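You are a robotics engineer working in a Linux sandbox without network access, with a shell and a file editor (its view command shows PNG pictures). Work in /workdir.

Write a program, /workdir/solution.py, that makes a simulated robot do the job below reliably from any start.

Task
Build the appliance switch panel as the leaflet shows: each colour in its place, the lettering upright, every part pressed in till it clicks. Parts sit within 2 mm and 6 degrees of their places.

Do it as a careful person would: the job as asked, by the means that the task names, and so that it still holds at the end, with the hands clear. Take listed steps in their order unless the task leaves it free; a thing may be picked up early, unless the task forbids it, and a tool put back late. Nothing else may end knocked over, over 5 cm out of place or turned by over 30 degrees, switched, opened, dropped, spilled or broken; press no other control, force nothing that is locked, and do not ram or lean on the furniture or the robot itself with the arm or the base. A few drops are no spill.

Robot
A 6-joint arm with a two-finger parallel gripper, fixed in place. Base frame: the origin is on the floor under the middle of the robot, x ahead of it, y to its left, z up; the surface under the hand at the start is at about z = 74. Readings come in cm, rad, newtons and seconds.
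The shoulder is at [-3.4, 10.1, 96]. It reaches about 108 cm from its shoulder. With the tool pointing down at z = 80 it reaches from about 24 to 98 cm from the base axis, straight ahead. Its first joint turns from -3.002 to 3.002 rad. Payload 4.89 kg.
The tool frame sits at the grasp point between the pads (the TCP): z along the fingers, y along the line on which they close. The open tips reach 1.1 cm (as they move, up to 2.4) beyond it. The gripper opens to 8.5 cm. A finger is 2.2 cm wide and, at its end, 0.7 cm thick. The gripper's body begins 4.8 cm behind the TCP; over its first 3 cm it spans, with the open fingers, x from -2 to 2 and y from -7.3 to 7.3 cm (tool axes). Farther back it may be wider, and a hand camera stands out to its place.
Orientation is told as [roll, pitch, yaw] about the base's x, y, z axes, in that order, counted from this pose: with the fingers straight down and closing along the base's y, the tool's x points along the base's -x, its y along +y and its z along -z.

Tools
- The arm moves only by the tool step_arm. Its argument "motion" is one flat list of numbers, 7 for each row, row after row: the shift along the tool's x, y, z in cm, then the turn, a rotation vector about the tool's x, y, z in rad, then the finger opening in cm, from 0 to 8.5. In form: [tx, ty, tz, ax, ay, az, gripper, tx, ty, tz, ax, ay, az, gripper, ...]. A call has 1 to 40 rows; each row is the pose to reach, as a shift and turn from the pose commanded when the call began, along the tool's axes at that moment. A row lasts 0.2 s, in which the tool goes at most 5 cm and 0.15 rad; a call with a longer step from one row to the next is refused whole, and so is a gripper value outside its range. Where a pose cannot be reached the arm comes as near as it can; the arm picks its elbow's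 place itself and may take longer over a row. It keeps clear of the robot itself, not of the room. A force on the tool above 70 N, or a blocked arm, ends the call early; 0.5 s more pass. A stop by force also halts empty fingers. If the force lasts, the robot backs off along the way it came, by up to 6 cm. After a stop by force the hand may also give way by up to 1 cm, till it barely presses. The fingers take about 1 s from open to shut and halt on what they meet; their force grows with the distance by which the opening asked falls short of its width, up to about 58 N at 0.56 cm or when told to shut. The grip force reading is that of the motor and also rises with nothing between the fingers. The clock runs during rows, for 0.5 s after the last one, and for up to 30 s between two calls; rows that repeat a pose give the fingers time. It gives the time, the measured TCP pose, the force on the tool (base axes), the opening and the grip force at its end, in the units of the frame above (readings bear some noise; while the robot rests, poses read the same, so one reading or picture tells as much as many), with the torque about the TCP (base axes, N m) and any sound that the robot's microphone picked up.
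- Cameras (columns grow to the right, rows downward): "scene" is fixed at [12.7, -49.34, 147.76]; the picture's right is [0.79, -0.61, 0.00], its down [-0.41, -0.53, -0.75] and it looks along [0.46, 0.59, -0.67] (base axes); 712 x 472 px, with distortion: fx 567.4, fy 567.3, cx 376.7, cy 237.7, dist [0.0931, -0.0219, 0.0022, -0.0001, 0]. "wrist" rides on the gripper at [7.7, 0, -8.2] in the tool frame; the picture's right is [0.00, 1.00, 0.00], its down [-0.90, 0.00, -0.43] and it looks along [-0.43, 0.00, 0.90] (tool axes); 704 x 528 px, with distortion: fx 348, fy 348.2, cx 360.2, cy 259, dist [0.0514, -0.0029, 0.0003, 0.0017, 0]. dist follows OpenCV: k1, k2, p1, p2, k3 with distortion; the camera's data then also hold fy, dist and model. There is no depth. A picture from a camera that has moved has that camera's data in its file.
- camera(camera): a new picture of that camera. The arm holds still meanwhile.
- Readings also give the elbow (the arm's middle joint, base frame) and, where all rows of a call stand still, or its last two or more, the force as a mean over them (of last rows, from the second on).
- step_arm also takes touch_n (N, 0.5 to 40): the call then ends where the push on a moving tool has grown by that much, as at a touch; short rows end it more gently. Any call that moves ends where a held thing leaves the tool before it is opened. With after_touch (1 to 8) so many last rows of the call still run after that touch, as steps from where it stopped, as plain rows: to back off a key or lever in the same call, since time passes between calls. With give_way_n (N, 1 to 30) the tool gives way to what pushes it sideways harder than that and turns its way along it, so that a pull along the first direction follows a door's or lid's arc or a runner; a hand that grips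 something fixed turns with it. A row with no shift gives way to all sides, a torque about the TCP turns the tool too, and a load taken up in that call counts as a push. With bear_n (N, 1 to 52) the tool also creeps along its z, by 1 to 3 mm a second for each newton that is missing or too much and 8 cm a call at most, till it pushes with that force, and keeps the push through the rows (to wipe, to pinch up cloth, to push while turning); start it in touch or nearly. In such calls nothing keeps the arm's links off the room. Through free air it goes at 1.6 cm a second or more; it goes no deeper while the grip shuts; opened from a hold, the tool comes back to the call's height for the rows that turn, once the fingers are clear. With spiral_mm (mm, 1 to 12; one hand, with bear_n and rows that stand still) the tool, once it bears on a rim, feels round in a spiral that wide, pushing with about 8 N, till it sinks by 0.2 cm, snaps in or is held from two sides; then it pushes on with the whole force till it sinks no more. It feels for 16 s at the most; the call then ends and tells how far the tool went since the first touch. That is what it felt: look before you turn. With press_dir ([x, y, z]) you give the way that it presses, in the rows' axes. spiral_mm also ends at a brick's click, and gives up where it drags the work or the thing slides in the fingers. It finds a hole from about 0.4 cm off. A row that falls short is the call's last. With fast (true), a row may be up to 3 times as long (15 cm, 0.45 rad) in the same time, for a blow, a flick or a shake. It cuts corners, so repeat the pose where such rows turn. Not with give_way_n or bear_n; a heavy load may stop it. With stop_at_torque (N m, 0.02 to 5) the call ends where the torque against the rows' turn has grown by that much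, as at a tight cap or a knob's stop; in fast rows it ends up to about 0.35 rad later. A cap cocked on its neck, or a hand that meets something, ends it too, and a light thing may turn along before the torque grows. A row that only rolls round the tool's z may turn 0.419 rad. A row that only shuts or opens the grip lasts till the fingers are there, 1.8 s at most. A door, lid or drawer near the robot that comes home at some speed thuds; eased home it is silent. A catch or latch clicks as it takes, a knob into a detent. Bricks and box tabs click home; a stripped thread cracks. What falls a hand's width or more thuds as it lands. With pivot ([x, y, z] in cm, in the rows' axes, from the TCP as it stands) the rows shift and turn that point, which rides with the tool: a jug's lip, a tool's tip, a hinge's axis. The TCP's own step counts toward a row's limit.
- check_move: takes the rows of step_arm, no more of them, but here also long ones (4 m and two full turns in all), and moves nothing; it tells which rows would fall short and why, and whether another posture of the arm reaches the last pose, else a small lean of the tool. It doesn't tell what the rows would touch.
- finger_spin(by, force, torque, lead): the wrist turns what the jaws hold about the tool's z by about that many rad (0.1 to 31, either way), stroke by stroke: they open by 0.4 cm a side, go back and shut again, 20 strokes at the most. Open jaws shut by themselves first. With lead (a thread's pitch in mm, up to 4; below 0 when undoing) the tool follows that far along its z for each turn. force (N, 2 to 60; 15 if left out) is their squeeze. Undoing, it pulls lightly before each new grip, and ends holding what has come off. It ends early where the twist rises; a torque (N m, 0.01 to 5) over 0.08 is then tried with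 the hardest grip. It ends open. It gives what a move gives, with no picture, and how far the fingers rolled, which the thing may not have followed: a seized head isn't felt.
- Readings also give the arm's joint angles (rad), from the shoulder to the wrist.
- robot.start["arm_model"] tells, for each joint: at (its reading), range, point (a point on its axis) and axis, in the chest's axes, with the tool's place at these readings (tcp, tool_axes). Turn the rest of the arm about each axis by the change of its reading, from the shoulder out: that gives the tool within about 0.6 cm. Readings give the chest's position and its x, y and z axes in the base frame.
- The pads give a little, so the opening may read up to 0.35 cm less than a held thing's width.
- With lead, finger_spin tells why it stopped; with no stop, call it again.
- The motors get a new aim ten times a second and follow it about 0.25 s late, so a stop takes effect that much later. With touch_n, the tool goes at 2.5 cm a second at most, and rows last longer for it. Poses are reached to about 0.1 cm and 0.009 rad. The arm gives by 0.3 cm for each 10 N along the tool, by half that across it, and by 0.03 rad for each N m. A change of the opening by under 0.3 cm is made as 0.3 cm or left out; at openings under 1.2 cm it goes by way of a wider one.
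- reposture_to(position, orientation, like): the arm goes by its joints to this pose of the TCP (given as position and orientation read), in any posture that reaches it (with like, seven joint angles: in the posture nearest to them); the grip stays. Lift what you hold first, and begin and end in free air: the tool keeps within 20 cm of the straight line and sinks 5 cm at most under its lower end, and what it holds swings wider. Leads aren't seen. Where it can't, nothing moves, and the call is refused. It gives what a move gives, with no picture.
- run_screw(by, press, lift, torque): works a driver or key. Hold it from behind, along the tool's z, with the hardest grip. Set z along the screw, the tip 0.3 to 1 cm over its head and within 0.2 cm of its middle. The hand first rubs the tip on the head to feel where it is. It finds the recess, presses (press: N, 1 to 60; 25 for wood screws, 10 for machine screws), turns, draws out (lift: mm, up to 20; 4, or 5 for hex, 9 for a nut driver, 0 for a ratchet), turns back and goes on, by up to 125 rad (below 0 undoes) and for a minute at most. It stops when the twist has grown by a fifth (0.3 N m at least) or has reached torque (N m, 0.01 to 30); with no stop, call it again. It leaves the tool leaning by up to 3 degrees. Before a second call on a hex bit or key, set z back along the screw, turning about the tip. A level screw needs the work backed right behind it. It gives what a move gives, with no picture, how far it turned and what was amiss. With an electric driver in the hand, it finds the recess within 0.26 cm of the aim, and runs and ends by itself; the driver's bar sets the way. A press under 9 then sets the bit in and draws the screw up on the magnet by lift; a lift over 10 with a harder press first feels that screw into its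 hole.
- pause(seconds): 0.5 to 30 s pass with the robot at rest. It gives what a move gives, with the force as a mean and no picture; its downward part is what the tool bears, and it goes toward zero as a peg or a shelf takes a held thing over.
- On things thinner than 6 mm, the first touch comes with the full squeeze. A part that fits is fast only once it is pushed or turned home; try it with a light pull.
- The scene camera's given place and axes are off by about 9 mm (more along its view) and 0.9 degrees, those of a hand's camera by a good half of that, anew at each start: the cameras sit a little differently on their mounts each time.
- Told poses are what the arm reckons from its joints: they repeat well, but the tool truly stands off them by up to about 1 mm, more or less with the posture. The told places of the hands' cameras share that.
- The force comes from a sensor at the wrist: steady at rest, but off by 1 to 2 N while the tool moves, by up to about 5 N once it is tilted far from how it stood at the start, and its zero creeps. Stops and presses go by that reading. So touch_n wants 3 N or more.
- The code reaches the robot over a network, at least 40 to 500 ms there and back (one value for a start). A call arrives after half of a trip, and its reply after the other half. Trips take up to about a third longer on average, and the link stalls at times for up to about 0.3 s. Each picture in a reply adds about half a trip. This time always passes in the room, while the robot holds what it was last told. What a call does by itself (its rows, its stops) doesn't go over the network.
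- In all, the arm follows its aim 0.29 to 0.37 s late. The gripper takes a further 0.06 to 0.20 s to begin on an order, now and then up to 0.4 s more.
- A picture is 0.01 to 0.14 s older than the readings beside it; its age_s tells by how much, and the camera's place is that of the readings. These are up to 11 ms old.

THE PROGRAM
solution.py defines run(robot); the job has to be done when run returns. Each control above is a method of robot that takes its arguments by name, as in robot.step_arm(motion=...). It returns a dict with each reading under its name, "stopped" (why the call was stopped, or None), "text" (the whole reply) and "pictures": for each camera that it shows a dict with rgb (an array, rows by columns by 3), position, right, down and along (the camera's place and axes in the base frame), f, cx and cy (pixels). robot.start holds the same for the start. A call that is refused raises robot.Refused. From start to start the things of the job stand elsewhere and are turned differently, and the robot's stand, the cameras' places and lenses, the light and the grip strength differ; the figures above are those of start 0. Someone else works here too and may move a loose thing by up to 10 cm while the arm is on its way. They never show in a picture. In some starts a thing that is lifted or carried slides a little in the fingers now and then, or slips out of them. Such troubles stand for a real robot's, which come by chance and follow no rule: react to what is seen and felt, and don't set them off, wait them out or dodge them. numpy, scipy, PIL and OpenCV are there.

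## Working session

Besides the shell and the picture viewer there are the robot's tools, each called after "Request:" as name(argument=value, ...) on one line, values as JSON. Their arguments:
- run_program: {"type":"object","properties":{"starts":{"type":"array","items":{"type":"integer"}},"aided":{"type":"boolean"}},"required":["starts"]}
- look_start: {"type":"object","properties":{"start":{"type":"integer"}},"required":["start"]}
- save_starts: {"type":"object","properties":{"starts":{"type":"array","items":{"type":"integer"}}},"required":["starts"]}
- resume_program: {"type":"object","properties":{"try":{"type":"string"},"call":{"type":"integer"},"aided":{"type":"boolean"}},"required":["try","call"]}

Start 0 reads:
time: 0.0
position: [39.73, 49.81, 106.53]
orientation: [0.0, 0.0, 0.002]
wrist_force: [0.0, 0.0, 0.0]
torque: [0.0, 0.0, 0.0]
width: 8.51
gripper_force: 0.0
joint angles: [0.75, 0.237, 0.0, 1.501, 1.738, 1.571, 0.749]
elbow: [12.8, 7.3, 137.31]
chest position: [0.02, 0.01, 95.98]
chest axes: [[1.0, 0.0, 0.0], [0.0, 1.0, 0.0], [0.0, 0.0, 1.0]]
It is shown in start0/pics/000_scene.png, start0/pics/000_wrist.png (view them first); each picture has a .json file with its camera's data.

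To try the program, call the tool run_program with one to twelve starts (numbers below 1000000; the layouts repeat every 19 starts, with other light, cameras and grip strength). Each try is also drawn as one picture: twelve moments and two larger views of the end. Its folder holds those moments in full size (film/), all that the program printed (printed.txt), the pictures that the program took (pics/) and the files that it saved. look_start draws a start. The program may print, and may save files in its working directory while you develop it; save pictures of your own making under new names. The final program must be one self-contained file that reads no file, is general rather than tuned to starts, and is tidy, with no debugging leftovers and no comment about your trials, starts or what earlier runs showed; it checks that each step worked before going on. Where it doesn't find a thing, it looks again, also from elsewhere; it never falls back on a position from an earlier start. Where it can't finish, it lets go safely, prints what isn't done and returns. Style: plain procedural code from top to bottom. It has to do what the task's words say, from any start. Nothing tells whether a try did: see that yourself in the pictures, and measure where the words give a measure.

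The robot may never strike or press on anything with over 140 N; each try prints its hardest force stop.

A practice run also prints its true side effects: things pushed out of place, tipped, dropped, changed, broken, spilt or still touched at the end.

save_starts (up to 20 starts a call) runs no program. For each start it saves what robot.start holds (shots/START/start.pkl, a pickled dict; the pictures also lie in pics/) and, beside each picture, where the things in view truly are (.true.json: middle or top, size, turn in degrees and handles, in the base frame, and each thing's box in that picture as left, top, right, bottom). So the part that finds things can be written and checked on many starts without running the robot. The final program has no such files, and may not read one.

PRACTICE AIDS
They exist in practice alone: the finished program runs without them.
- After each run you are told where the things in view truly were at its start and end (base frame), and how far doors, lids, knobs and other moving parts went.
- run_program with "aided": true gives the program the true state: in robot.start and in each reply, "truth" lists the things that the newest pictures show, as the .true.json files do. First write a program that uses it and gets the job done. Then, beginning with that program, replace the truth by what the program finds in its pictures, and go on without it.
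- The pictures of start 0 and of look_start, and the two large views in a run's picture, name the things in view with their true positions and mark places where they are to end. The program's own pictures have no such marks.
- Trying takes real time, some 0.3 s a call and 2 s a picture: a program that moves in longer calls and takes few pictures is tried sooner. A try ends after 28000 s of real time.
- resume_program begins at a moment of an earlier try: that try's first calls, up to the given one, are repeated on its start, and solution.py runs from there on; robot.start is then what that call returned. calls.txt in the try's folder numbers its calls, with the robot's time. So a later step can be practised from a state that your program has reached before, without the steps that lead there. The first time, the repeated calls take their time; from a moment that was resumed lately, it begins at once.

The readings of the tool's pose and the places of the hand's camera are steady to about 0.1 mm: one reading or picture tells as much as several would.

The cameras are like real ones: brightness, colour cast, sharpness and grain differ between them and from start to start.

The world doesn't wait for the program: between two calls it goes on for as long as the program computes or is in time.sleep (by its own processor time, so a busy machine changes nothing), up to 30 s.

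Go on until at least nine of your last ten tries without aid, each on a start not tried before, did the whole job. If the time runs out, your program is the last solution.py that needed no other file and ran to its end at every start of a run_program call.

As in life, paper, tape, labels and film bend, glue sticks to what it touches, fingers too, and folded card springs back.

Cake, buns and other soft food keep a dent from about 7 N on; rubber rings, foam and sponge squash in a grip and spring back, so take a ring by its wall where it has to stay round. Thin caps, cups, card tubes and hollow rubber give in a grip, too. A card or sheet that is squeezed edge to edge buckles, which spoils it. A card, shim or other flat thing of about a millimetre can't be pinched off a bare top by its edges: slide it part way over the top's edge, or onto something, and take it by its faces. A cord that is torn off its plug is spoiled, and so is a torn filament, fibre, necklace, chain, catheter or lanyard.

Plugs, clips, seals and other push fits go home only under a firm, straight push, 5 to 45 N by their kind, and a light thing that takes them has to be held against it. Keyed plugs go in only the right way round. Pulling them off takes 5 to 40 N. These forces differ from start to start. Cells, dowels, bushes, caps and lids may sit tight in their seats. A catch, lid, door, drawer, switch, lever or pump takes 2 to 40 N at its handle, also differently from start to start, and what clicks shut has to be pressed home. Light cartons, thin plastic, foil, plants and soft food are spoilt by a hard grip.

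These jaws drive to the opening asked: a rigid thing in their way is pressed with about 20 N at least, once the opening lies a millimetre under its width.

```bash
cd /workdir; ls -laR . | head -50; cat start0/pics/*.json
```

```text
.:
total 16
drwxr-xr-x  4 agent agent 4096 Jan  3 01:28 .
drwxr-xr-x 22 root  root  4096 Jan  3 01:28 ..
drwxr-xr-x  2 agent agent 4096 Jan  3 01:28 pics
drwxr-xr-x  3 agent agent 4096 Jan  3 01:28 start0

./pics:
total 8
drwxr-xr-x 2 agent agent 4096 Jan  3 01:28 .
drwxr-xr-x 4 agent agent 4096 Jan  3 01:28 ..

./start0:
total 12
drwxr-xr-x 3 agent agent 4096 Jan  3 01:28 .
drwxr-xr-x 4 agent agent 4096 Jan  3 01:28 ..
drwxr-xr-x 2 agent agent 4096 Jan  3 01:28 pics

./start0/pics:
total 928
drwxr-xr-x 2 agent agent   4096 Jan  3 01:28 .
drwxr-xr-x 3 agent agent   4096 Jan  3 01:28 ..
-rw-r--r-- 1 agent agent    275 Jan  1  1970 000_scene.json
-rw-r--r-- 1 agent agent 459192 Jan  1  1970 000_scene.png
-rw-r--r-- 1 agent agent    270 Jan  1  1970 000_wrist.json
-rw-r--r-- 1 agent agent 467107 Jan  1  1970 000_wrist.png
{"position": [12.7, -49.34, 147.76], "right": [0.7888, -0.6146, 0.0], "down": [-0.4092, -0.5252, -0.7461], "along": [0.4586, 0.5886, -0.6658], "f": 567.4, "cx": 376.7, "cy": 237.7, "fy": 567.3, "dist": [0.0931, -0.0219, 0.0022, -0.0001, 0], "model": "radial", "age_s": 0.104}{"position": [31.82, 49.87, 114.7], "right": [-0.0029, 1.0, 0.0018], "down": [0.9029, 0.0019, 0.4299], "along": [0.4298, 0.0029, -0.9029], "f": 348.0, "cx": 360.2, "cy": 259.0, "fy": 348.2, "dist": [0.0514, -0.0029, 0.0003, 0.0017, 0], "model": "radial", "age_s": 0.092}
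```

View /workdir/start0/pics/000_scene.png

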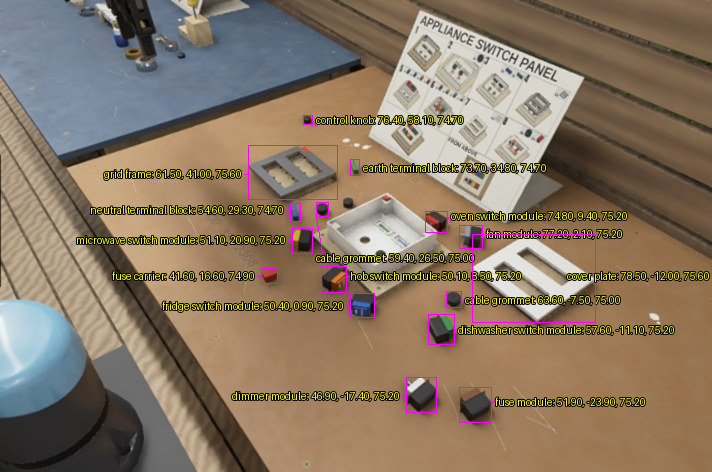

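View /workdir/start0/pics/000_wrist.png

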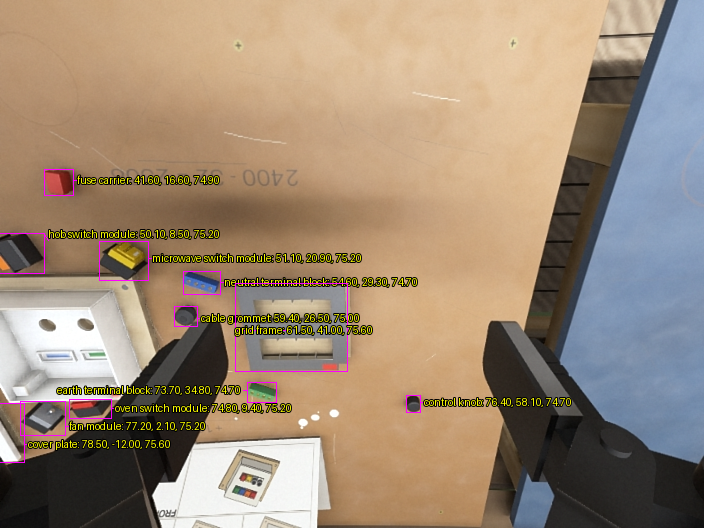

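Request:
save_starts(starts=[0,1,2,3,4,5,6,7,8,9,10,11,12,13,14,15,16,17,18])

```text
shots/0: start.pkl, pics/000_scene.true.json, pics/000_wrist.true.json
shots/1: start.pkl, pics/000_scene.true.json, pics/000_wrist.true.json
shots/2: start.pkl, pics/000_scene.true.json, pics/000_wrist.true.json
shots/3: start.pkl, pics/000_scene.true.json, pics/000_wrist.true.json
shots/4: start.pkl, pics/000_scene.true.json, pics/000_wrist.true.json
shots/5: start.pkl, pics/000_scene.true.json, pics/000_wrist.true.json
shots/6: start.pkl, pics/000_scene.true.json, pics/000_wrist.true.json
shots/7: start.pkl, pics/000_scene.true.json, pics/000_wrist.true.json
shots/8: start.pkl, pics/000_scene.true.json, pics/000_wrist.true.json
shots/9: start.pkl, pics/000_scene.true.json, pics/000_wrist.true.json
shots/10: start.pkl, pics/000_scene.true.json, pics/000_wrist.true.json
shots/11: start.pkl, pics/000_scene.true.json, pics/000_wrist.true.json
shots/12: start.pkl, pics/000_scene.true.json, pics/000_wrist.true.json
shots/13: start.pkl, pics/000_scene.true.json, pics/000_wrist.true.json
shots/14: start.pkl, pics/000_scene.true.json, pics/000_wrist.true.json
shots/15: start.pkl, pics/000_scene.true.json, pics/000_wrist.true.json
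shots/16: start.pkl, pics/000_scene.true.json, pics/000_wrist.true.json
shots/17: start.pkl, pics/000_scene.true.json, pics/000_wrist.true.json
shots/18: start.pkl, pics/000_scene.true.json, pics/000_wrist.true.json
```

```bash
cd /workdir; ls -R shots | head -30; cat shots/0/pics/*scene.true.json; nproc; free -g; python -c "import cv2,scipy,numpy;print(cv2.__version__,scipy.__version__,numpy.__version__)"; pip list 2>/dev/null
```

```text
shots:
0
1
10
11
12
13
14
15
16
17
18
2
3
4
5
6
7
8
9

shots/0:
pics
start.pkl

shots/0/pics:
000_scene.json
000_scene.png
000_scene.true.json
000_wrist.json
{"time_s": 0.0, "things": [{"name": "cable grommet", "centre": [59.4, 26.5, 75.0], "size": [2.5, 2.5, 2.0], "yaw": 12.0, "tilt": 0, "foot_top_z": [74.0, 76.0], "box": [316, 202, 328, 216]}, {"name": "cable grommet", "centre": [63.6, -7.5, 75.0], "size": [2.5, 2.5, 2.0], "yaw": -97.0, "tilt": 0, "foot_top_z": [74.0, 76.0], "box": [446, 291, 461, 307]}, {"name": "earth terminal block", "centre": [73.7, 34.8, 74.7], "size": [4.0, 1.2, 1.4], "yaw": 65.0, "tilt": 0, "foot_top_z": [74.0, 75.4], "box": [350, 159, 359, 175]}, {"name": "neutral terminal block", "centre": [54.6, 29.3, 74.7], "size": [4.0, 1.2, 1.4], "yaw": 67.0, "tilt": 0, "foot_top_z": [74.0, 75.4], "box": [290, 203, 300, 221]}, {"name": "grid frame", "centre": [61.5, 41.0, 75.6], "size": [13.9, 13.9, 0.8], "yaw": -90.0, "tilt": 0, "foot_top_z": [75.2, 76.0], "box": [248, 145, 337, 199]}, {"name": "oven switch module", "centre": [74.8, 9.4, 75.2], "size": [2.5, 4.2, 3.4], "yaw": 7.0, "tilt": 87, "foot_top_z": [73.9, 76.5], "box": [425, 211, 447, 232]}, {"name": "hob switch module", "centre": [50.1, 8.5, 75.2], "size": [2.5, 4.2, 3.4], "yaw": 103.0, "tilt": 87, "foot_top_z": [73.9, 76.5], "box": [321, 266, 346, 292]}, {"name":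 "fridge switch module", "centre": [50.4, 0.9, 75.2], "size": [2.5, 4.2, 3.4], "yaw": 41.0, "tilt": 87, "foot_top_z": [73.9, 76.5], "box": [350, 293, 374, 317]}, {"name": "dishwasher switch module", "centre": [57.6, -11.1, 75.2], "size": [2.5, 4.2, 3.4], "yaw": 162.0, "tilt": 87, "foot_top_z": [73.9, 76.5], "box": [428, 314, 454, 344]}, {"name": "dimmer module", "centre": [46.9, -17.4, 75.2], "size": [2.5, 4.2, 4.1], "yaw": -86.0, "tilt": 87, "foot_top_z": [73.9, 76.6], "box": [406, 377, 436, 412]}, {"name": "fan module", "centre": [77.2, 2.1, 75.2], "size": [2.5, 4.2, 4.1], "yaw": -50.0, "tilt": 87, "foot_top_z": [73.9, 76.6], "box": [459, 225, 482, 248]}, {"name": "microwave switch module", "centre": [51.1, 20.9, 75.2], "size": [2.5, 4.2, 3.4], "yaw": -41.0, "tilt": 87, "foot_top_z": [73.9, 76.5], "box": [292, 228, 312, 253]}, {"name": "fuse module", "centre": [51.9, -23.9, 75.2], "size": [2.5, 4.2, 3.1], "yaw": -97.0, "tilt": 87, "foot_top_z": [73.9, 76.5], "box": [459, 387, 491, 422]}, {"name": "cover plate", "centre": [78.5, -12.0, 75.6], "size": [15.0, 15.0, 0.8], "yaw": -90.0, "tilt": 0, "foot_top_z": [75.2, 75.9], "box": [472, 234, 595, 322]}, {"name": "fuse carrier", "centre": [41.6, 16.6, 74.9], "size": [1.6, 2.4, 1.9], "yaw": -98.0, "tilt": 0, "foot_top_z": [74.0, 75.9], "box": [261, 268, 277, 283]}, {"name": "control knob", "centre": [76.4, 58.1, 74.7], "size": [2.1, 2.1, 1.4], "yaw": -164.0, "tilt": 0, "foot_top_z": [74.0, 75.4], "box": [303, 115, 312, 124]}]}2
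               total        used        free      shared  buff/cache   available
Mem:               3           0           3           0           0           3
Swap:              0           0           0
4.12.0 1.16.1 2.3.5
```

View /tmp/sc0.png

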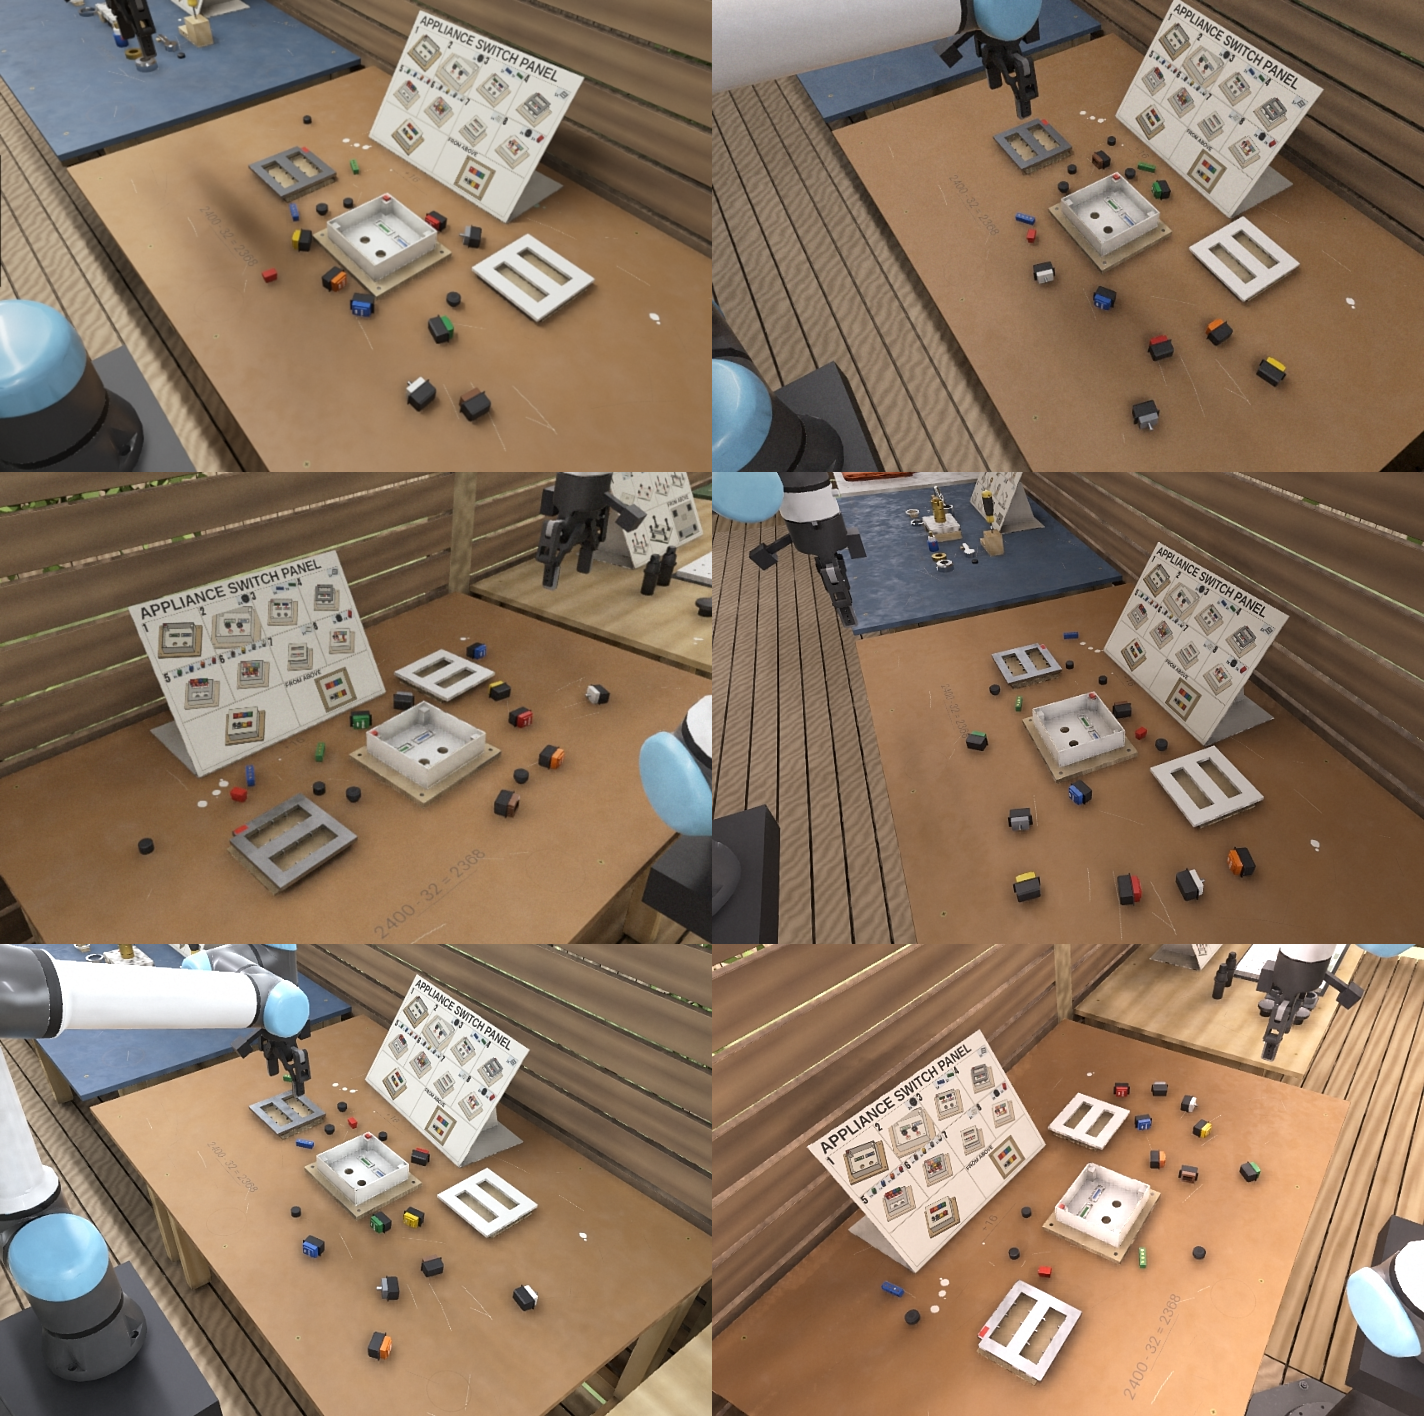

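View /tmp/sc6.png

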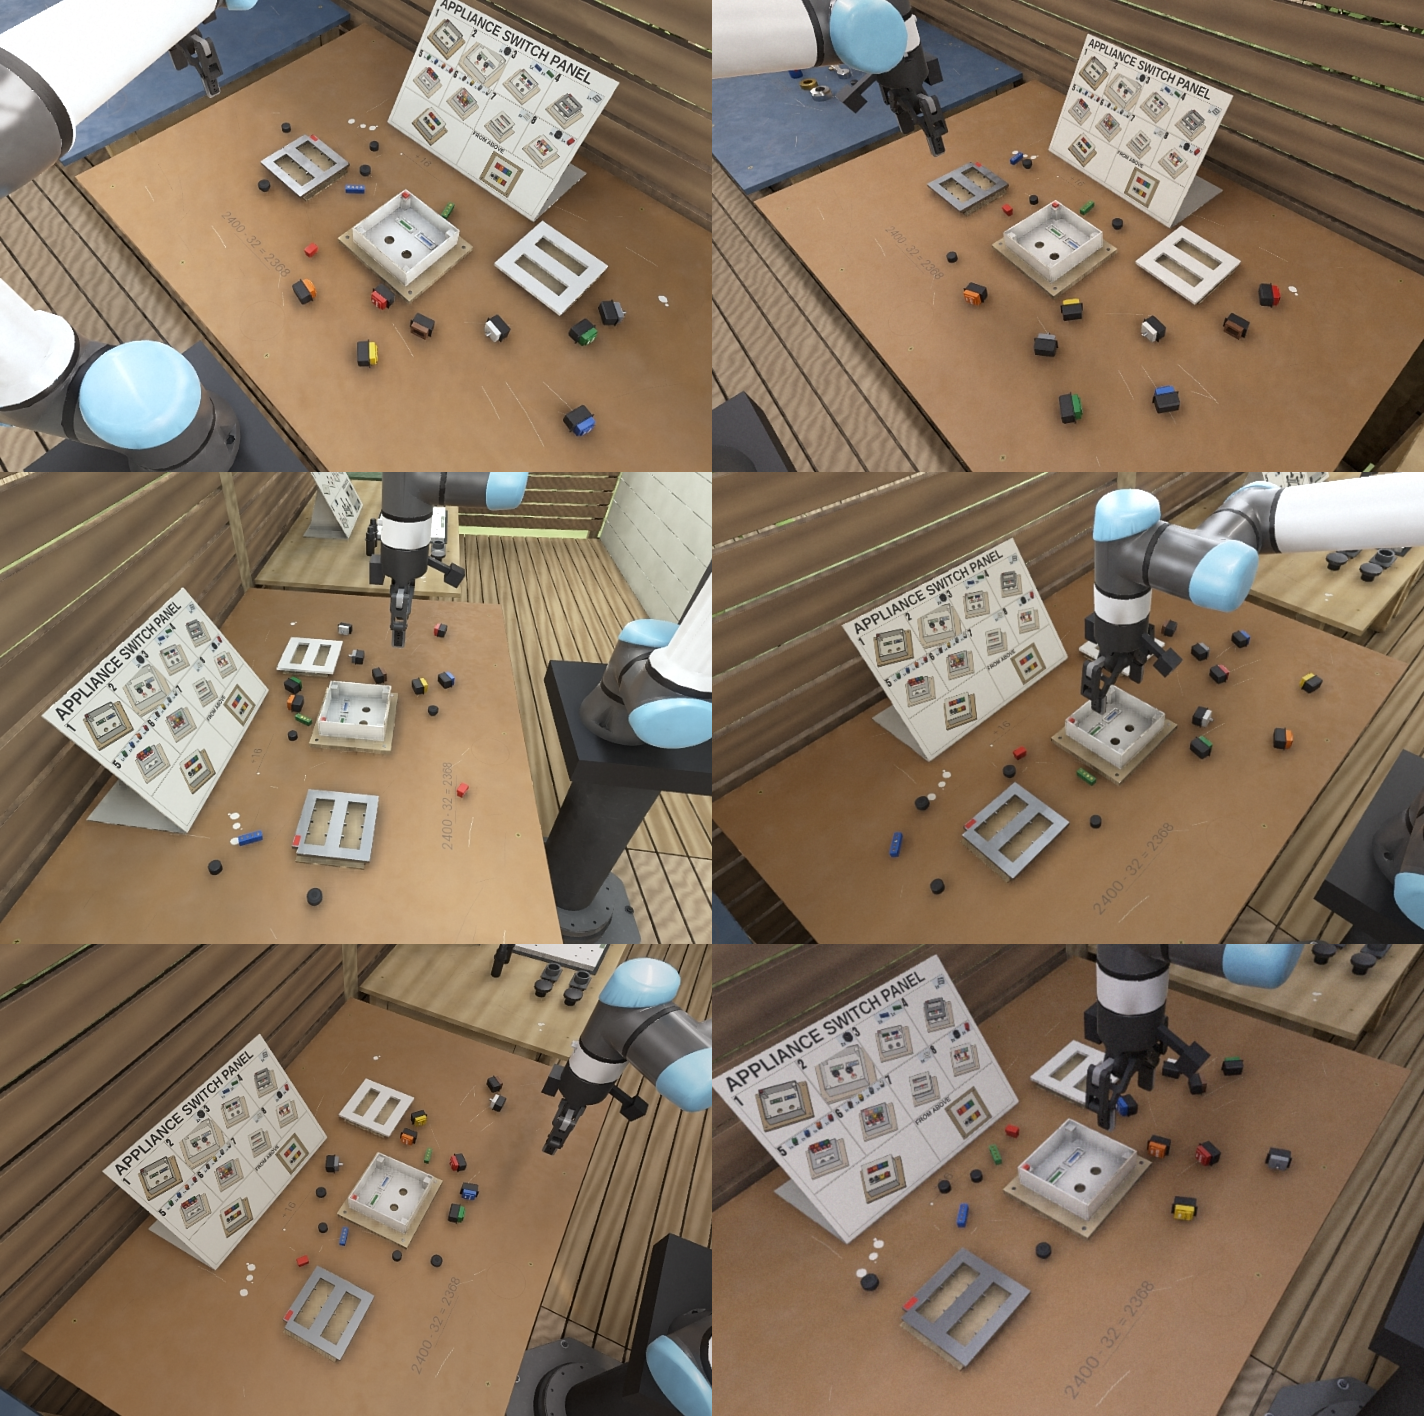

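```bash
cd /workdir; python -c "
import json,pickle,collections
import numpy as np
D=collections.defaultdict(list)
for i in range(19):
    s=pickle.load(open(f'shots/{i}/start.pkl','rb'))
    print(i,s['position'],s['orientation'],s['chest position'],s['arm_model']['point'][1],s['pictures']['scene']['position'],s['pictures']['wrist']['f'],s['pictures']['wrist']['position']-s['position'])
    t=json.load(open(f'shots/{i}/pics/000_scene.true.json'))['things']
    for a in t: D[a['name']].append((i,*a['centre'],a['yaw'],a['tilt']))
for k,v in D.items():
    v=np.array(v); print(k,len(v),v[:,1:].min(0),v[:,1:].max(0), sorted(set(v[:,5])))
for k in ['grid frame','cover plate']: print(k,D[k])
"
```

```text
0 [39.73, 49.81, 106.53] [0.0, 0.0, 0.002] [0.02, 0.01, 95.98] [-3.41, 10.09, 0.0] [ 12.7  -49.34 147.76] 348.0 [-7.91  0.06  8.17]
1 [56.2, 22.4, 108.51] [0.0, 0.0, 0.0] [0.01, 0.02, 96.01] [3.62, 13.59, 0.0] [ 27.06 -41.37 157.35] 348.0 [-7.91  0.06  8.16]
2 [45.7, -6.97, 106.32] [0.0, 0.0, 0.002] [0.01, 0.0, 95.98] [12.77, 12.02, 0.0] [ -3.81  79.88 143.  ] 348.0 [-7.92  0.11  8.13]
3 [37.2, 24.04, 106.6] [0.002, 0.0, 0.0] [-0.0, -0.01, 95.99] [1.81, 13.15, 0.0] [ 42.62 -61.4  145.57] 348.0 [-7.92  0.08  8.15]
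4 [54.22, 18.03, 101.42] [0.0, 0.0, 0.0] [-0.0, 0.02, 95.99] [4.7, 13.74, 0.0] [  3.55 -75.62 169.62] 348.0 [-7.94  0.11  8.17]
5 [46.35, -21.59, 109.99] [-0.002, 0.0, 0.0] [-0.0, -0.01, 95.99] [15.79, 9.73, 0.0] [ 37.54  61.72 161.19] 348.0 [-7.92  0.1   8.15]
6 [39.32, 37.37, 107.0] [0.0, 0.0, 0.0] [0.01, -0.01, 96.0] [-1.47, 11.61, 0.0] [  8.7  -37.22 164.18] 348.0 [-7.93  0.09  8.15]
7 [55.62, 16.23, 105.68] [0.0, 0.0, 0.0] [-0.0, 0.0, 96.01] [5.22, 13.78, 0.0] [ 27.46 -53.44 152.09] 348.0 [-7.93  0.1   8.13]
8 [52.77, 9.87, 105.32] [0.0, 0.002, 0.0] [0.0, -0.0, 95.99] [7.05, 13.76, 0.0] [ 49.13  80.26 146.71] 348.0 [-7.92  0.11  8.15]
9 [52.93, 18.47, 101.4] [0.0, 0.0, 0.0] [-0.0, -0.0, 96.0] [4.54, 13.72, 0.0] [ 16.58  67.22 156.95] 348.0 [-7.91  0.1   8.15]
10 [46.09, -14.67, 103.88] [0.0, 0.0, 0.0] [-0.01, 0.01, 96.01] [14.57, 10.81, 0.0] [ 51.89  44.53 165.03] 348.0 [-7.94  0.11  8.15]
11 [55.02, 16.23, 102.66] [0.002, 0.0, 0.0] [-0.02, -0.01, 95.99] [5.22, 13.78, 0.0] [ 26.37  65.04 151.89] 348.0 [-7.95  0.1   8.15]
12 [42.16, -21.65, 103.26] [-0.002, 0.005, 0.002] [-0.0, 0.01, 96.0] [16.47, 8.99, 0.0] [ 43.85  90.26 150.05] 348.0 [-7.88  0.08  8.18]
13 [45.93, -27.23, 107.51] [0.0, 0.0, 0.0] [-0.01, -0.01, 96.0] [16.64, 8.79, 0.0] [ 11.58  73.62 152.3 ] 348.0 [-7.92  0.07  8.14]
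14 [40.54, 27.21, 101.73] [0.005, 0.0, 0.0] [0.01, -0.01, 96.01] [1.21, 12.94, 0.0] [ 27.75 -58.02 149.11] 348.0 [-7.92  0.04  8.13]
15 [55.8, 5.65, 109.07] [0.0, 0.0, 0.002] [-0.01, 0.0, 96.0] [8.17, 13.63, 0.0] [ 18.47 -71.94 140.6 ] 348.0 [-7.92  0.1   8.17]
16 [27.4, 41.11, 106.56] [0.0, 0.0, 0.0] [-0.0, 0.01, 96.0] [-3.88, 9.64, 0.0] [ 35.31  66.88 170.14] 348.0 [-7.94  0.11  8.13]
17 [57.71, 3.68, 109.92] [0.0, -0.002, 0.0] [0.01, -0.01, 95.99] [8.62, 13.55, 0.0] [ 28.33  74.02 152.94] 348.0 [-7.97  0.1   8.14]
18 [58.05, 8.23, 108.31] [0.002, 0.002, 0.0] [0.0, -0.02, 96.0] [7.4, 13.73, 0.0] [  3.71  61.73 149.27] 348.0 [-7.89  0.09  8.15]
cable grommet 38 [  42.   -8.   75. -158.    0.] [ 87.6  51.8  75.  162.    0. ] [np.float64(0.0)]
earth terminal block 19 [  49.1  -19.4   74.7 -144.     0. ] [ 89.5  54.   74.7 178.    0. ] [np.float64(0.0)]
neutral terminal block 19 [  54.6   10.1   74.7 -172.     0. ] [ 93.3  53.4  74.7 163.    0. ] [np.float64(0.0)]
grid frame 19 [ 56.5  26.   75.6 -90.    0. ] [ 71.5  46.   75.6 -90.    0. ] [np.float64(0.0)]
oven switch module 19 [  36.4  -40.1   75.2 -155.    87. ] [ 92.9   9.4  75.2 168.   87. ] [np.float64(87.0)]
hob switch module 19 [  35.   -30.3   75.2 -165.    87. ] [ 83.9  10.9  75.2 179.   87. ] [np.float64(87.0)]
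fridge switch module 19 [  41.6  -38.6   75.2 -172.    87. ] [ 84.3   8.9  75.2 174.   87. ] [np.float64(87.0)]
dishwasher switch module 19 [  43.5  -31.3   75.2 -155.    87. ] [ 87.1  21.   75.2 172.   87. ] [np.float64(87.0)]
dimmer module 19 [  36.   -44.1   75.2 -177.    87. ] [ 74.7  11.5  75.2 178.   87. ] [np.float64(87.0)]
fan module 19 [  34.9  -42.1   75.2 -179.    87. ] [ 89.1   3.2  75.2 174.   87. ] [np.float64(87.0)]
microwave switch module 19 [  35.9  -33.9   75.2 -164.    87. ] [ 86.3  20.9  75.2 167.   87. ] [np.float64(87.0)]
fuse module 19 [  39.3  -50.3   75.2 -165.    87. ] [ 84.9  32.2  75.2 166.   87. ] [np.float64(87.0)]
cover plate 19 [ 73.5 -27.   75.6 -90.    0. ] [ 88.5  -7.   75.6 -90.    0. ] [np.float64(0.0)]
fuse carrier 19 [  38.4    2.6   74.9 -130.     0. ] [ 86.6  61.1  74.9 177.    0. ] [np.float64(0.0)]
control knob 19 [  44.2    8.6   74.7 -168.     0. ] [ 86.3  58.1  74.7 163.    0. ] [np.float64(0.0)]
grid frame [(0, 61.5, 41.0, 75.6, -90.0, 0), (1, 71.5, 46.0, 75.6, -90.0, 0), (2, 56.5, 41.0, 75.6, -90.0, 0), (3, 71.5, 41.0, 75.6, -90.0, 0), (4, 66.5, 41.0, 75.6, -90.0, 0), (5, 66.5, 31.0, 75.6, -90.0, 0), (6, 56.5, 36.0, 75.6, -90.0, 0), (7, 71.5, 36.0, 75.6, -90.0, 0), (8, 61.5, 31.0, 75.6, -90.0, 0), (9, 61.5, 36.0, 75.6, -90.0, 0), (10, 71.5, 26.0, 75.6, -90.0, 0), (11, 66.5, 41.0, 75.6, -90.0, 0), (12, 66.5, 41.0, 75.6, -90.0, 0), (13, 56.5, 41.0, 75.6, -90.0, 0), (14, 61.5, 41.0, 75.6, -90.0, 0), (15, 56.5, 36.0, 75.6, -90.0, 0), (16, 66.5, 41.0, 75.6, -90.0, 0), (17, 66.5, 41.0, 75.6, -90.0, 0), (18, 56.5, 41.0, 75.6, -90.0, 0)]
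cover plate [(0, 78.5, -12.0, 75.6, -90.0, 0), (1, 88.5, -7.0, 75.6, -90.0, 0), (2, 73.5, -12.0, 75.6, -90.0, 0), (3, 88.5, -12.0, 75.6, -90.0, 0), (4, 83.5, -12.0, 75.6, -90.0, 0), (5, 83.5, -22.0, 75.6, -90.0, 0), (6, 73.5, -17.0, 75.6, -90.0, 0), (7, 88.5, -17.0, 75.6, -90.0, 0), (8, 78.5, -22.0, 75.6, -90.0, 0), (9, 78.5, -17.0, 75.6, -90.0, 0), (10, 88.5, -27.0, 75.6, -90.0, 0), (11, 83.5, -12.0, 75.6, -90.0, 0), (12, 83.5, -12.0, 75.6, -90.0, 0), (13, 73.5, -12.0, 75.6, -90.0, 0), (14, 78.5, -12.0, 75.6, -90.0, 0), (15, 73.5, -17.0, 75.6, -90.0, 0), (16, 83.5, -12.0, 75.6, -90.0, 0), (17, 83.5, -12.0, 75.6, -90.0, 0), (18, 73.5, -12.0, 75.6, -90.0, 0)]
```

```bash
mkdir -p /workdir/dev; cd /workdir; cat > dev/base.py <<'EOF'
import numpy as np, cv2, time, pickle
from scipy.spatial.transform import Rotation as Rot
R0=np.diag([-1.,1,-1])
S={}
def rot(v): return Rot.from_rotvec(v).as_matrix()
def rz(a): return rot([0,0,a])
def ry(a): return rot([0,a,0])
def rx(a): return rot([a,0,0])
def pose_of(r): return np.array(r['position'],float), Rot.from_euler('xyz',r['orientation']).as_matrix()@R0
def init(robot):
    S['robot']=robot; S['r']=robot.start; S['p'],S['R']=pose_of(robot.start); S['g']=min(8.5,robot.start['width']); S['n']=0
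def rows_to(way,step=4.5,ang=0.14):
    p0,Ra=S['p'],S['R']; p,R,g=p0,Ra,S['g']; rows=[]
    for (q,Q,h) in way:
        q=p if q is None else np.array(q,float); Q=R if Q is None else Q; h=g if h is None else h
        w=Rot.from_matrix(R.T@Q).as_rotvec()
        n=max(1,int(np.ceil(max(np.linalg.norm(q-p)/step,np.linalg.norm(w)/ang))))
        for i in range(1,n+1):
            rows.append((p+(q-p)*i/n,R@rot(w*i/n),h))
        p,R,g=q,Q,h
    return rows
def go(*way,step=4.5,ang=0.14,**kw):
    rows=rows_to(way,step,ang)
    while rows:
        part,rows=rows[:40],rows[40:]
        m=[]
        for p,R,g in part: m+=[*(S['R'].T@(p-S['p'])),*Rot.from_matrix(S['R'].T@R).as_rotvec(),g]
        r=S['robot'].step_arm(motion=[float(x) for x in m],**kw)
        S['r']=r; S['p'],S['R'],S['g']=part[-1]
        if r['stopped'] or kw:
            if r['stopped'] or 'bear_n' in kw: S['p'],S['R']=pose_of(r)
        if r['stopped']: break
    return r
def snap(name,cam='wrist'):
    r=S['robot'].camera(camera=cam)
    pickle.dump(r,open(f'{name}.pkl','wb'))
    return r
def look(target,dist,R):
    along=R@np.array([-0.43,0,0.903]); c=np.array(target)-along*dist
    return c-R@np.array([7.7,0,-8.2])
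EOF
cat > dev/e1.py <<'EOF'
def run(robot):
    init(robot)
    r=go(([55,20,106],R0,8.5)); print(r['text']); print(r.keys(), r['pictures'].keys()); snap('a0')
    Rl=ry(np.radians(-25))@R0
    r=go(([66,22,104],Rl,8.5)); print(r['text']); snap('a1')
    r=go(([74,30,101],Rl,8.5)); snap('a2')
    r=go(([74,14,101],Rl,8.5)); snap('a3')
    r=go(([70,14,92],Rl,8.5)); snap('a4')
    r=go(([70,30,92],Rl,8.5)); snap('a5')
    Rd=ry(np.radians(25))@R0
    r=go(([60,14,100],R0,8.5),(look([63,12,76],22,Rd),Rd,8.5)); snap('a6'); print(r['text'])
    r=go((look([61.5,41,76],22,Rd),Rd,8.5)); snap('a7')
    r=go((look([78.5,-12,76],22,Rd),Rd,8.5)); snap('a8')
    r=go((look([50,5,76],18,Rd),Rd,8.5)); snap('a9')
    r=go((look([50,-18,76],18,Rd),Rd,8.5)); snap('a10')
EOF
cat dev/base.py dev/e1.py > solution.py
```

```text
(no output)
```

Request:
run_program(starts=[0], aided=true)

```text
start 0: the program ran to its end; ended at 26 s after 22 calls; force stops 0; side effects: none; picture: runs/002_start0/film.png
truly, at the start (base frame, cm): cable grommet middle [59.4, 26.5, 75.0], turned 12.0 degrees; cable grommet middle [63.6, -7.5, 75.0], turned -97.0 degrees; earth terminal block middle [73.7, 34.8, 74.7], turned 65.0 degrees; neutral terminal block middle [54.6, 29.3, 74.7], turned 67.0 degrees; grid frame middle [61.5, 41.0, 75.6], turned -90.0 degrees; oven switch module middle [74.8, 9.4, 75.2], turned 7.0 degrees; hob switch module middle [50.1, 8.5, 75.2], turned 103.0 degrees; fridge switch module middle [50.4, 0.9, 75.2], turned 41.0 degrees; dishwasher switch module middle [57.6, -11.1, 75.2], turned 162.0 degrees; dimmer module middle [46.9, -17.4, 75.2], turned -86.0 degrees; fan module middle [77.2, 2.1, 75.2], turned -50.0 degrees; microwave switch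 module middle [51.1, 20.9, 75.2], turned -41.0 degrees; fuse module middle [51.9, -23.9, 75.2], turned -97.0 degrees; cover plate middle [78.5, -12.0, 75.6], turned -90.0 degrees; fuse carrier middle [41.6, 16.6, 74.9], turned -98.0 degrees; control knob middle [76.4, 58.1, 74.7], turned -164.0 degrees
truly, at the end (base frame, cm): cable grommet middle [59.4, 26.5, 75.0], turned 12.0 degrees; cable grommet middle [63.6, -7.5, 75.0], turned -97.0 degrees; neutral terminal block middle [54.6, 29.3, 74.7], turned 67.0 degrees; grid frame middle [61.5, 41.0, 75.6], turned -90.0 degrees; hob switch module middle [50.1, 8.5, 75.2], turned 103.0 degrees; fridge switch module middle [50.4, 0.9, 75.2], turned 41.0 degrees; dishwasher switch module middle [57.6, -11.1, 75.2], turned 162.0 degrees; dimmer module middle [46.9, -17.4, 75.2], turned -86.0 degrees; microwave switch module middle [51.1, 20.9, 75.2], turned -41.0 degrees; fuse module middle [51.9, -23.9, 75.2], turned -97.0 degrees; cover plate middle [78.5, -12.0, 75.6], turned -90.0 degrees; fuse carrier middle [41.6, 16.6, 74.9], turned -98.0 degrees; control knob middle [65.1, 25.2, 74.7], turned 171.0 degrees
time: 2.3
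position: [55.0, 19.93, 105.98]
orientation: [0.003, 0.002, 0.002]
wrist_force: [-0.1, 0.1, -0.3]
torque: [-0.02, -0.03, 0.01]
width: 8.51
gripper_force: 0.0
joint angles: [0.127, 0.068, 0.0, 1.716, 1.78, 1.567, 0.126]
elbow: [8.7, 1.09, 138.39]
joints allow a turn about the tool's z of: [2.793, -3.142]
chest position: [0.03, -0.0, 95.98]
chest axes: [[1.0, -0.0001, -0.0001], [0.0001, 1.0, 0.0], [0.0001, 0.0, 1.0]]
dict_keys(['stopped', 'text', 'time', 'position', 'orientation', 'wrist_force', 'torque', 'width', 'gripper_force', 'joint angles', 'elbow', "joints allow a turn about the tool's z of", 'chest position', 'chest axes', 'truth', 'pictures']) dict_keys([])
time: 4.0
position: [65.93, 21.99, 103.98]
orientation: [0.002, -0.431, 0.002]
wrist_force: [0.0, -0.3, -0.3]
torque: [0.06, -0.03, 0.02]
width: 8.51
gripper_force: 0.1
joint angles: [0.166, 0.185, 0.0, 1.803, 2.414, 1.639, 0.15]
elbow: [13.59, 2.01, 137.79]
joints allow a turn about the tool's z of: [2.793, -3.142]
chest position: [0.02, 0.01, 95.98]
chest axes: [[1.0, 0.0, 0.0], [0.0, 1.0, 0.0], [0.0, 0.0, 1.0]]
time: 14.9
position: [66.26, 11.99, 87.28]
orientation: [0.005, 0.437, 0.002]
wrist_force: [-0.7, 0.3, -0.2]
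torque: [-0.06, -0.07, 0.06]
width: 8.51
gripper_force: 0.0
joint angles: [-0.021, 0.646, 0.0, 1.36, 1.569, 1.574, -0.021]
elbow: [31.61, 0.1, 129.87]
joints allow a turn about the tool's z of: [2.967, -2.967]
chest position: [0.02, 0.01, 95.98]
chest axes: [[1.0, 0.0, 0.0], [0.0, 1.0, 0.0], [0.0, 0.0, 1.0]]
```

```bash
cd /workdir; ls -R runs/002_start0; cat runs/002_start0/calls.txt | head -30; ls
```

```text
runs/002_start0:
a0.pkl
a1.pkl
a10.pkl
a2.pkl
a3.pkl
a4.pkl
a5.pkl
a6.pkl
a7.pkl
a8.pkl
a9.pkl
calls.txt
film
film.png
pics
printed.txt
solution.py

runs/002_start0/film:
00_0s.png
01_0s.png
02_6s.png
03_6s.png
04_11s.png
05_11s.png
06_17s.png
07_17s.png
08_24s.png
09_24s.png
10_26s.png
11_26s.png

runs/002_start0/pics:
000_scene.json
000_scene.png
000_wrist.json
000_wrist.png
002_wrist.json
002_wrist.png
004_wrist.json
004_wrist.png
007_wrist.json
007_wrist.png
009_wrist.json
009_wrist.png
011_wrist.json
011_wrist.png
014_wrist.json
014_wrist.png
016_wrist.json
016_wrist.png
019_wrist.json
019_wrist.png
021_wrist.json
021_wrist.png
024_wrist.json
024_wrist.png
026_wrist.json
026_wrist.png
1 2.3 s step_arm
2 2.4 s camera
3 4.0 s step_arm
4 4.1 s camera
5 5.6 s step_arm
6 5.7 s camera
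7 7.3 s step_arm
8 7.4 s camera
9 8.8 s step_arm
10 8.9 s camera
11 11.4 s step_arm
12 11.5 s camera
13 14.9 s step_arm
14 15.1 s camera
15 17.4 s step_arm
16 17.5 s camera
17 20.9 s step_arm
18 21.0 s camera
19 23.5 s step_arm
20 23.8 s camera
21 25.8 s step_arm
22 25.8 s camera
dev
pics
runs
shots
solution.py
start0
```

View /workdir/runs/002_start0/film.png

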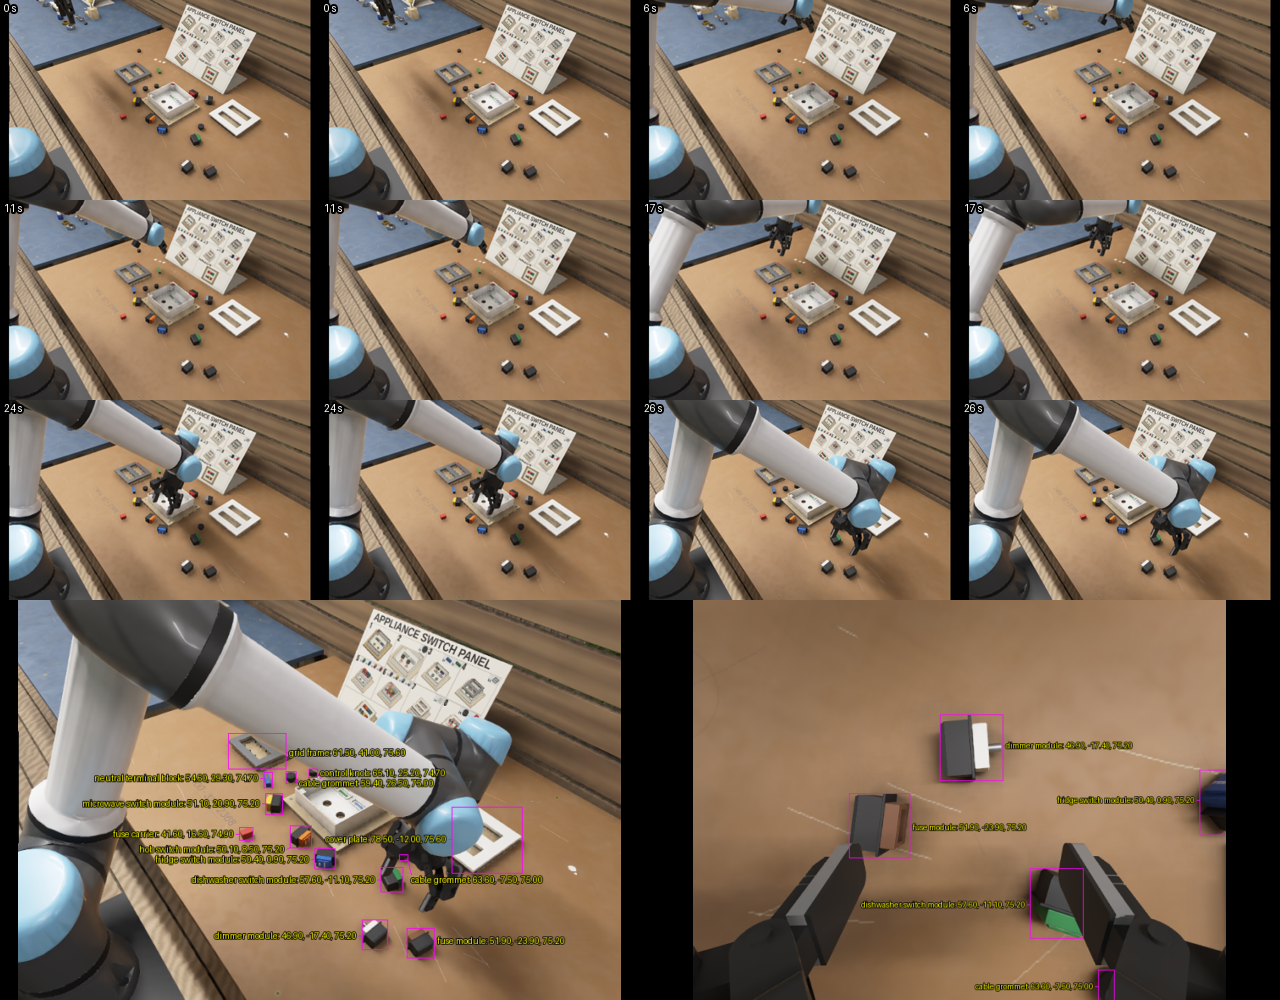

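```bash
cd /workdir; python -c "
import pickle,cv2,numpy as np
for i in range(11):
    r=pickle.load(open(f'runs/002_start0/a{i}.pkl','rb'))
    im=r['pictures']['wrist']['rgb'][::-1,::-1,::-1]
    cv2.imwrite(f'/tmp/a{i}.png',cv2.resize(im,None,fx=2,fy=2,interpolation=cv2.INTER_CUBIC))
print(r['truth'])
"
```

```text
[{'name': 'cable grommet', 'centre': [59.4, 26.5, 75.0], 'size': [2.5, 2.5, 2.0], 'yaw': 12.0, 'tilt': 0, 'foot_top_z': [74.0, 76.0]}, {'name': 'cable grommet', 'centre': [63.6, -7.5, 75.0], 'size': [2.5, 2.5, 2.0], 'yaw': -97.0, 'tilt': 0, 'foot_top_z': [74.0, 76.0]}, {'name': 'earth terminal block', 'centre': [73.7, 34.8, 74.7], 'size': [4.0, 1.2, 1.4], 'yaw': 65.0, 'tilt': 0, 'foot_top_z': [74.0, 75.4]}, {'name': 'neutral terminal block', 'centre': [54.6, 29.3, 74.7], 'size': [4.0, 1.2, 1.4], 'yaw': 67.0, 'tilt': 0, 'foot_top_z': [74.0, 75.4]}, {'name': 'grid frame', 'centre': [61.5, 41.0, 75.6], 'size': [13.9, 13.9, 0.8], 'yaw': -90.0, 'tilt': 0, 'foot_top_z': [75.2, 76.0]}, {'name': 'oven switch module', 'centre': [74.8, 9.4, 75.2], 'size': [2.5, 4.2, 3.4], 'yaw': 7.0, 'tilt': 87, 'foot_top_z': [73.9, 76.5]}, {'name': 'hob switch module', 'centre': [50.1, 8.5, 75.2], 'size': [2.5, 4.2, 3.4], 'yaw': 103.0, 'tilt': 87, 'foot_top_z': [73.9, 76.5]}, {'name': 'fridge switch module', 'centre': [50.4, 0.9, 75.2], 'size': [2.5, 4.2, 3.4], 'yaw': 41.0, 'tilt': 87, 'foot_top_z': [73.9, 76.5]}, {'name': 'dishwasher switch module', 'centre': [57.6, -11.1, 75.2], 'size': [2.5, 4.2, 3.4], 'yaw': 162.0, 'tilt': 87, 'foot_top_z': [73.9, 76.5]}, {'name': 'dimmer module', 'centre': [46.9, -17.4, 75.2], 'size': [2.5, 4.2, 4.1], 'yaw': -86.0, 'tilt': 87, 'foot_top_z': [73.9, 76.6]}, {'name': 'fan module', 'centre': [77.2, 2.1, 75.2], 'size': [2.5, 4.2, 4.1], 'yaw': -50.0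, 'tilt': 87, 'foot_top_z': [73.9, 76.6]}, {'name': 'microwave switch module', 'centre': [51.1, 20.9, 75.2], 'size': [2.5, 4.2, 3.4], 'yaw': -41.0, 'tilt': 87, 'foot_top_z': [73.9, 76.5]}, {'name': 'fuse module', 'centre': [51.9, -23.9, 75.2], 'size': [2.5, 4.2, 3.1], 'yaw': -97.0, 'tilt': 87, 'foot_top_z': [73.9, 76.5]}, {'name': 'cover plate', 'centre': [78.5, -12.0, 75.6], 'size': [15.0, 15.0, 0.8], 'yaw': -90.0, 'tilt': 0, 'foot_top_z': [75.2, 75.9]}, {'name': 'fuse carrier', 'centre': [41.6, 16.6, 74.9], 'size': [1.6, 2.4, 1.9], 'yaw': -98.0, 'tilt': 0, 'foot_top_z': [74.0, 75.9]}, {'name': 'control knob', 'centre': [76.4, 58.1, 74.7], 'size': [2.1, 2.1, 1.4], 'yaw': -164.0, 'tilt': 0, 'foot_top_z': [74.0, 75.4]}]
```

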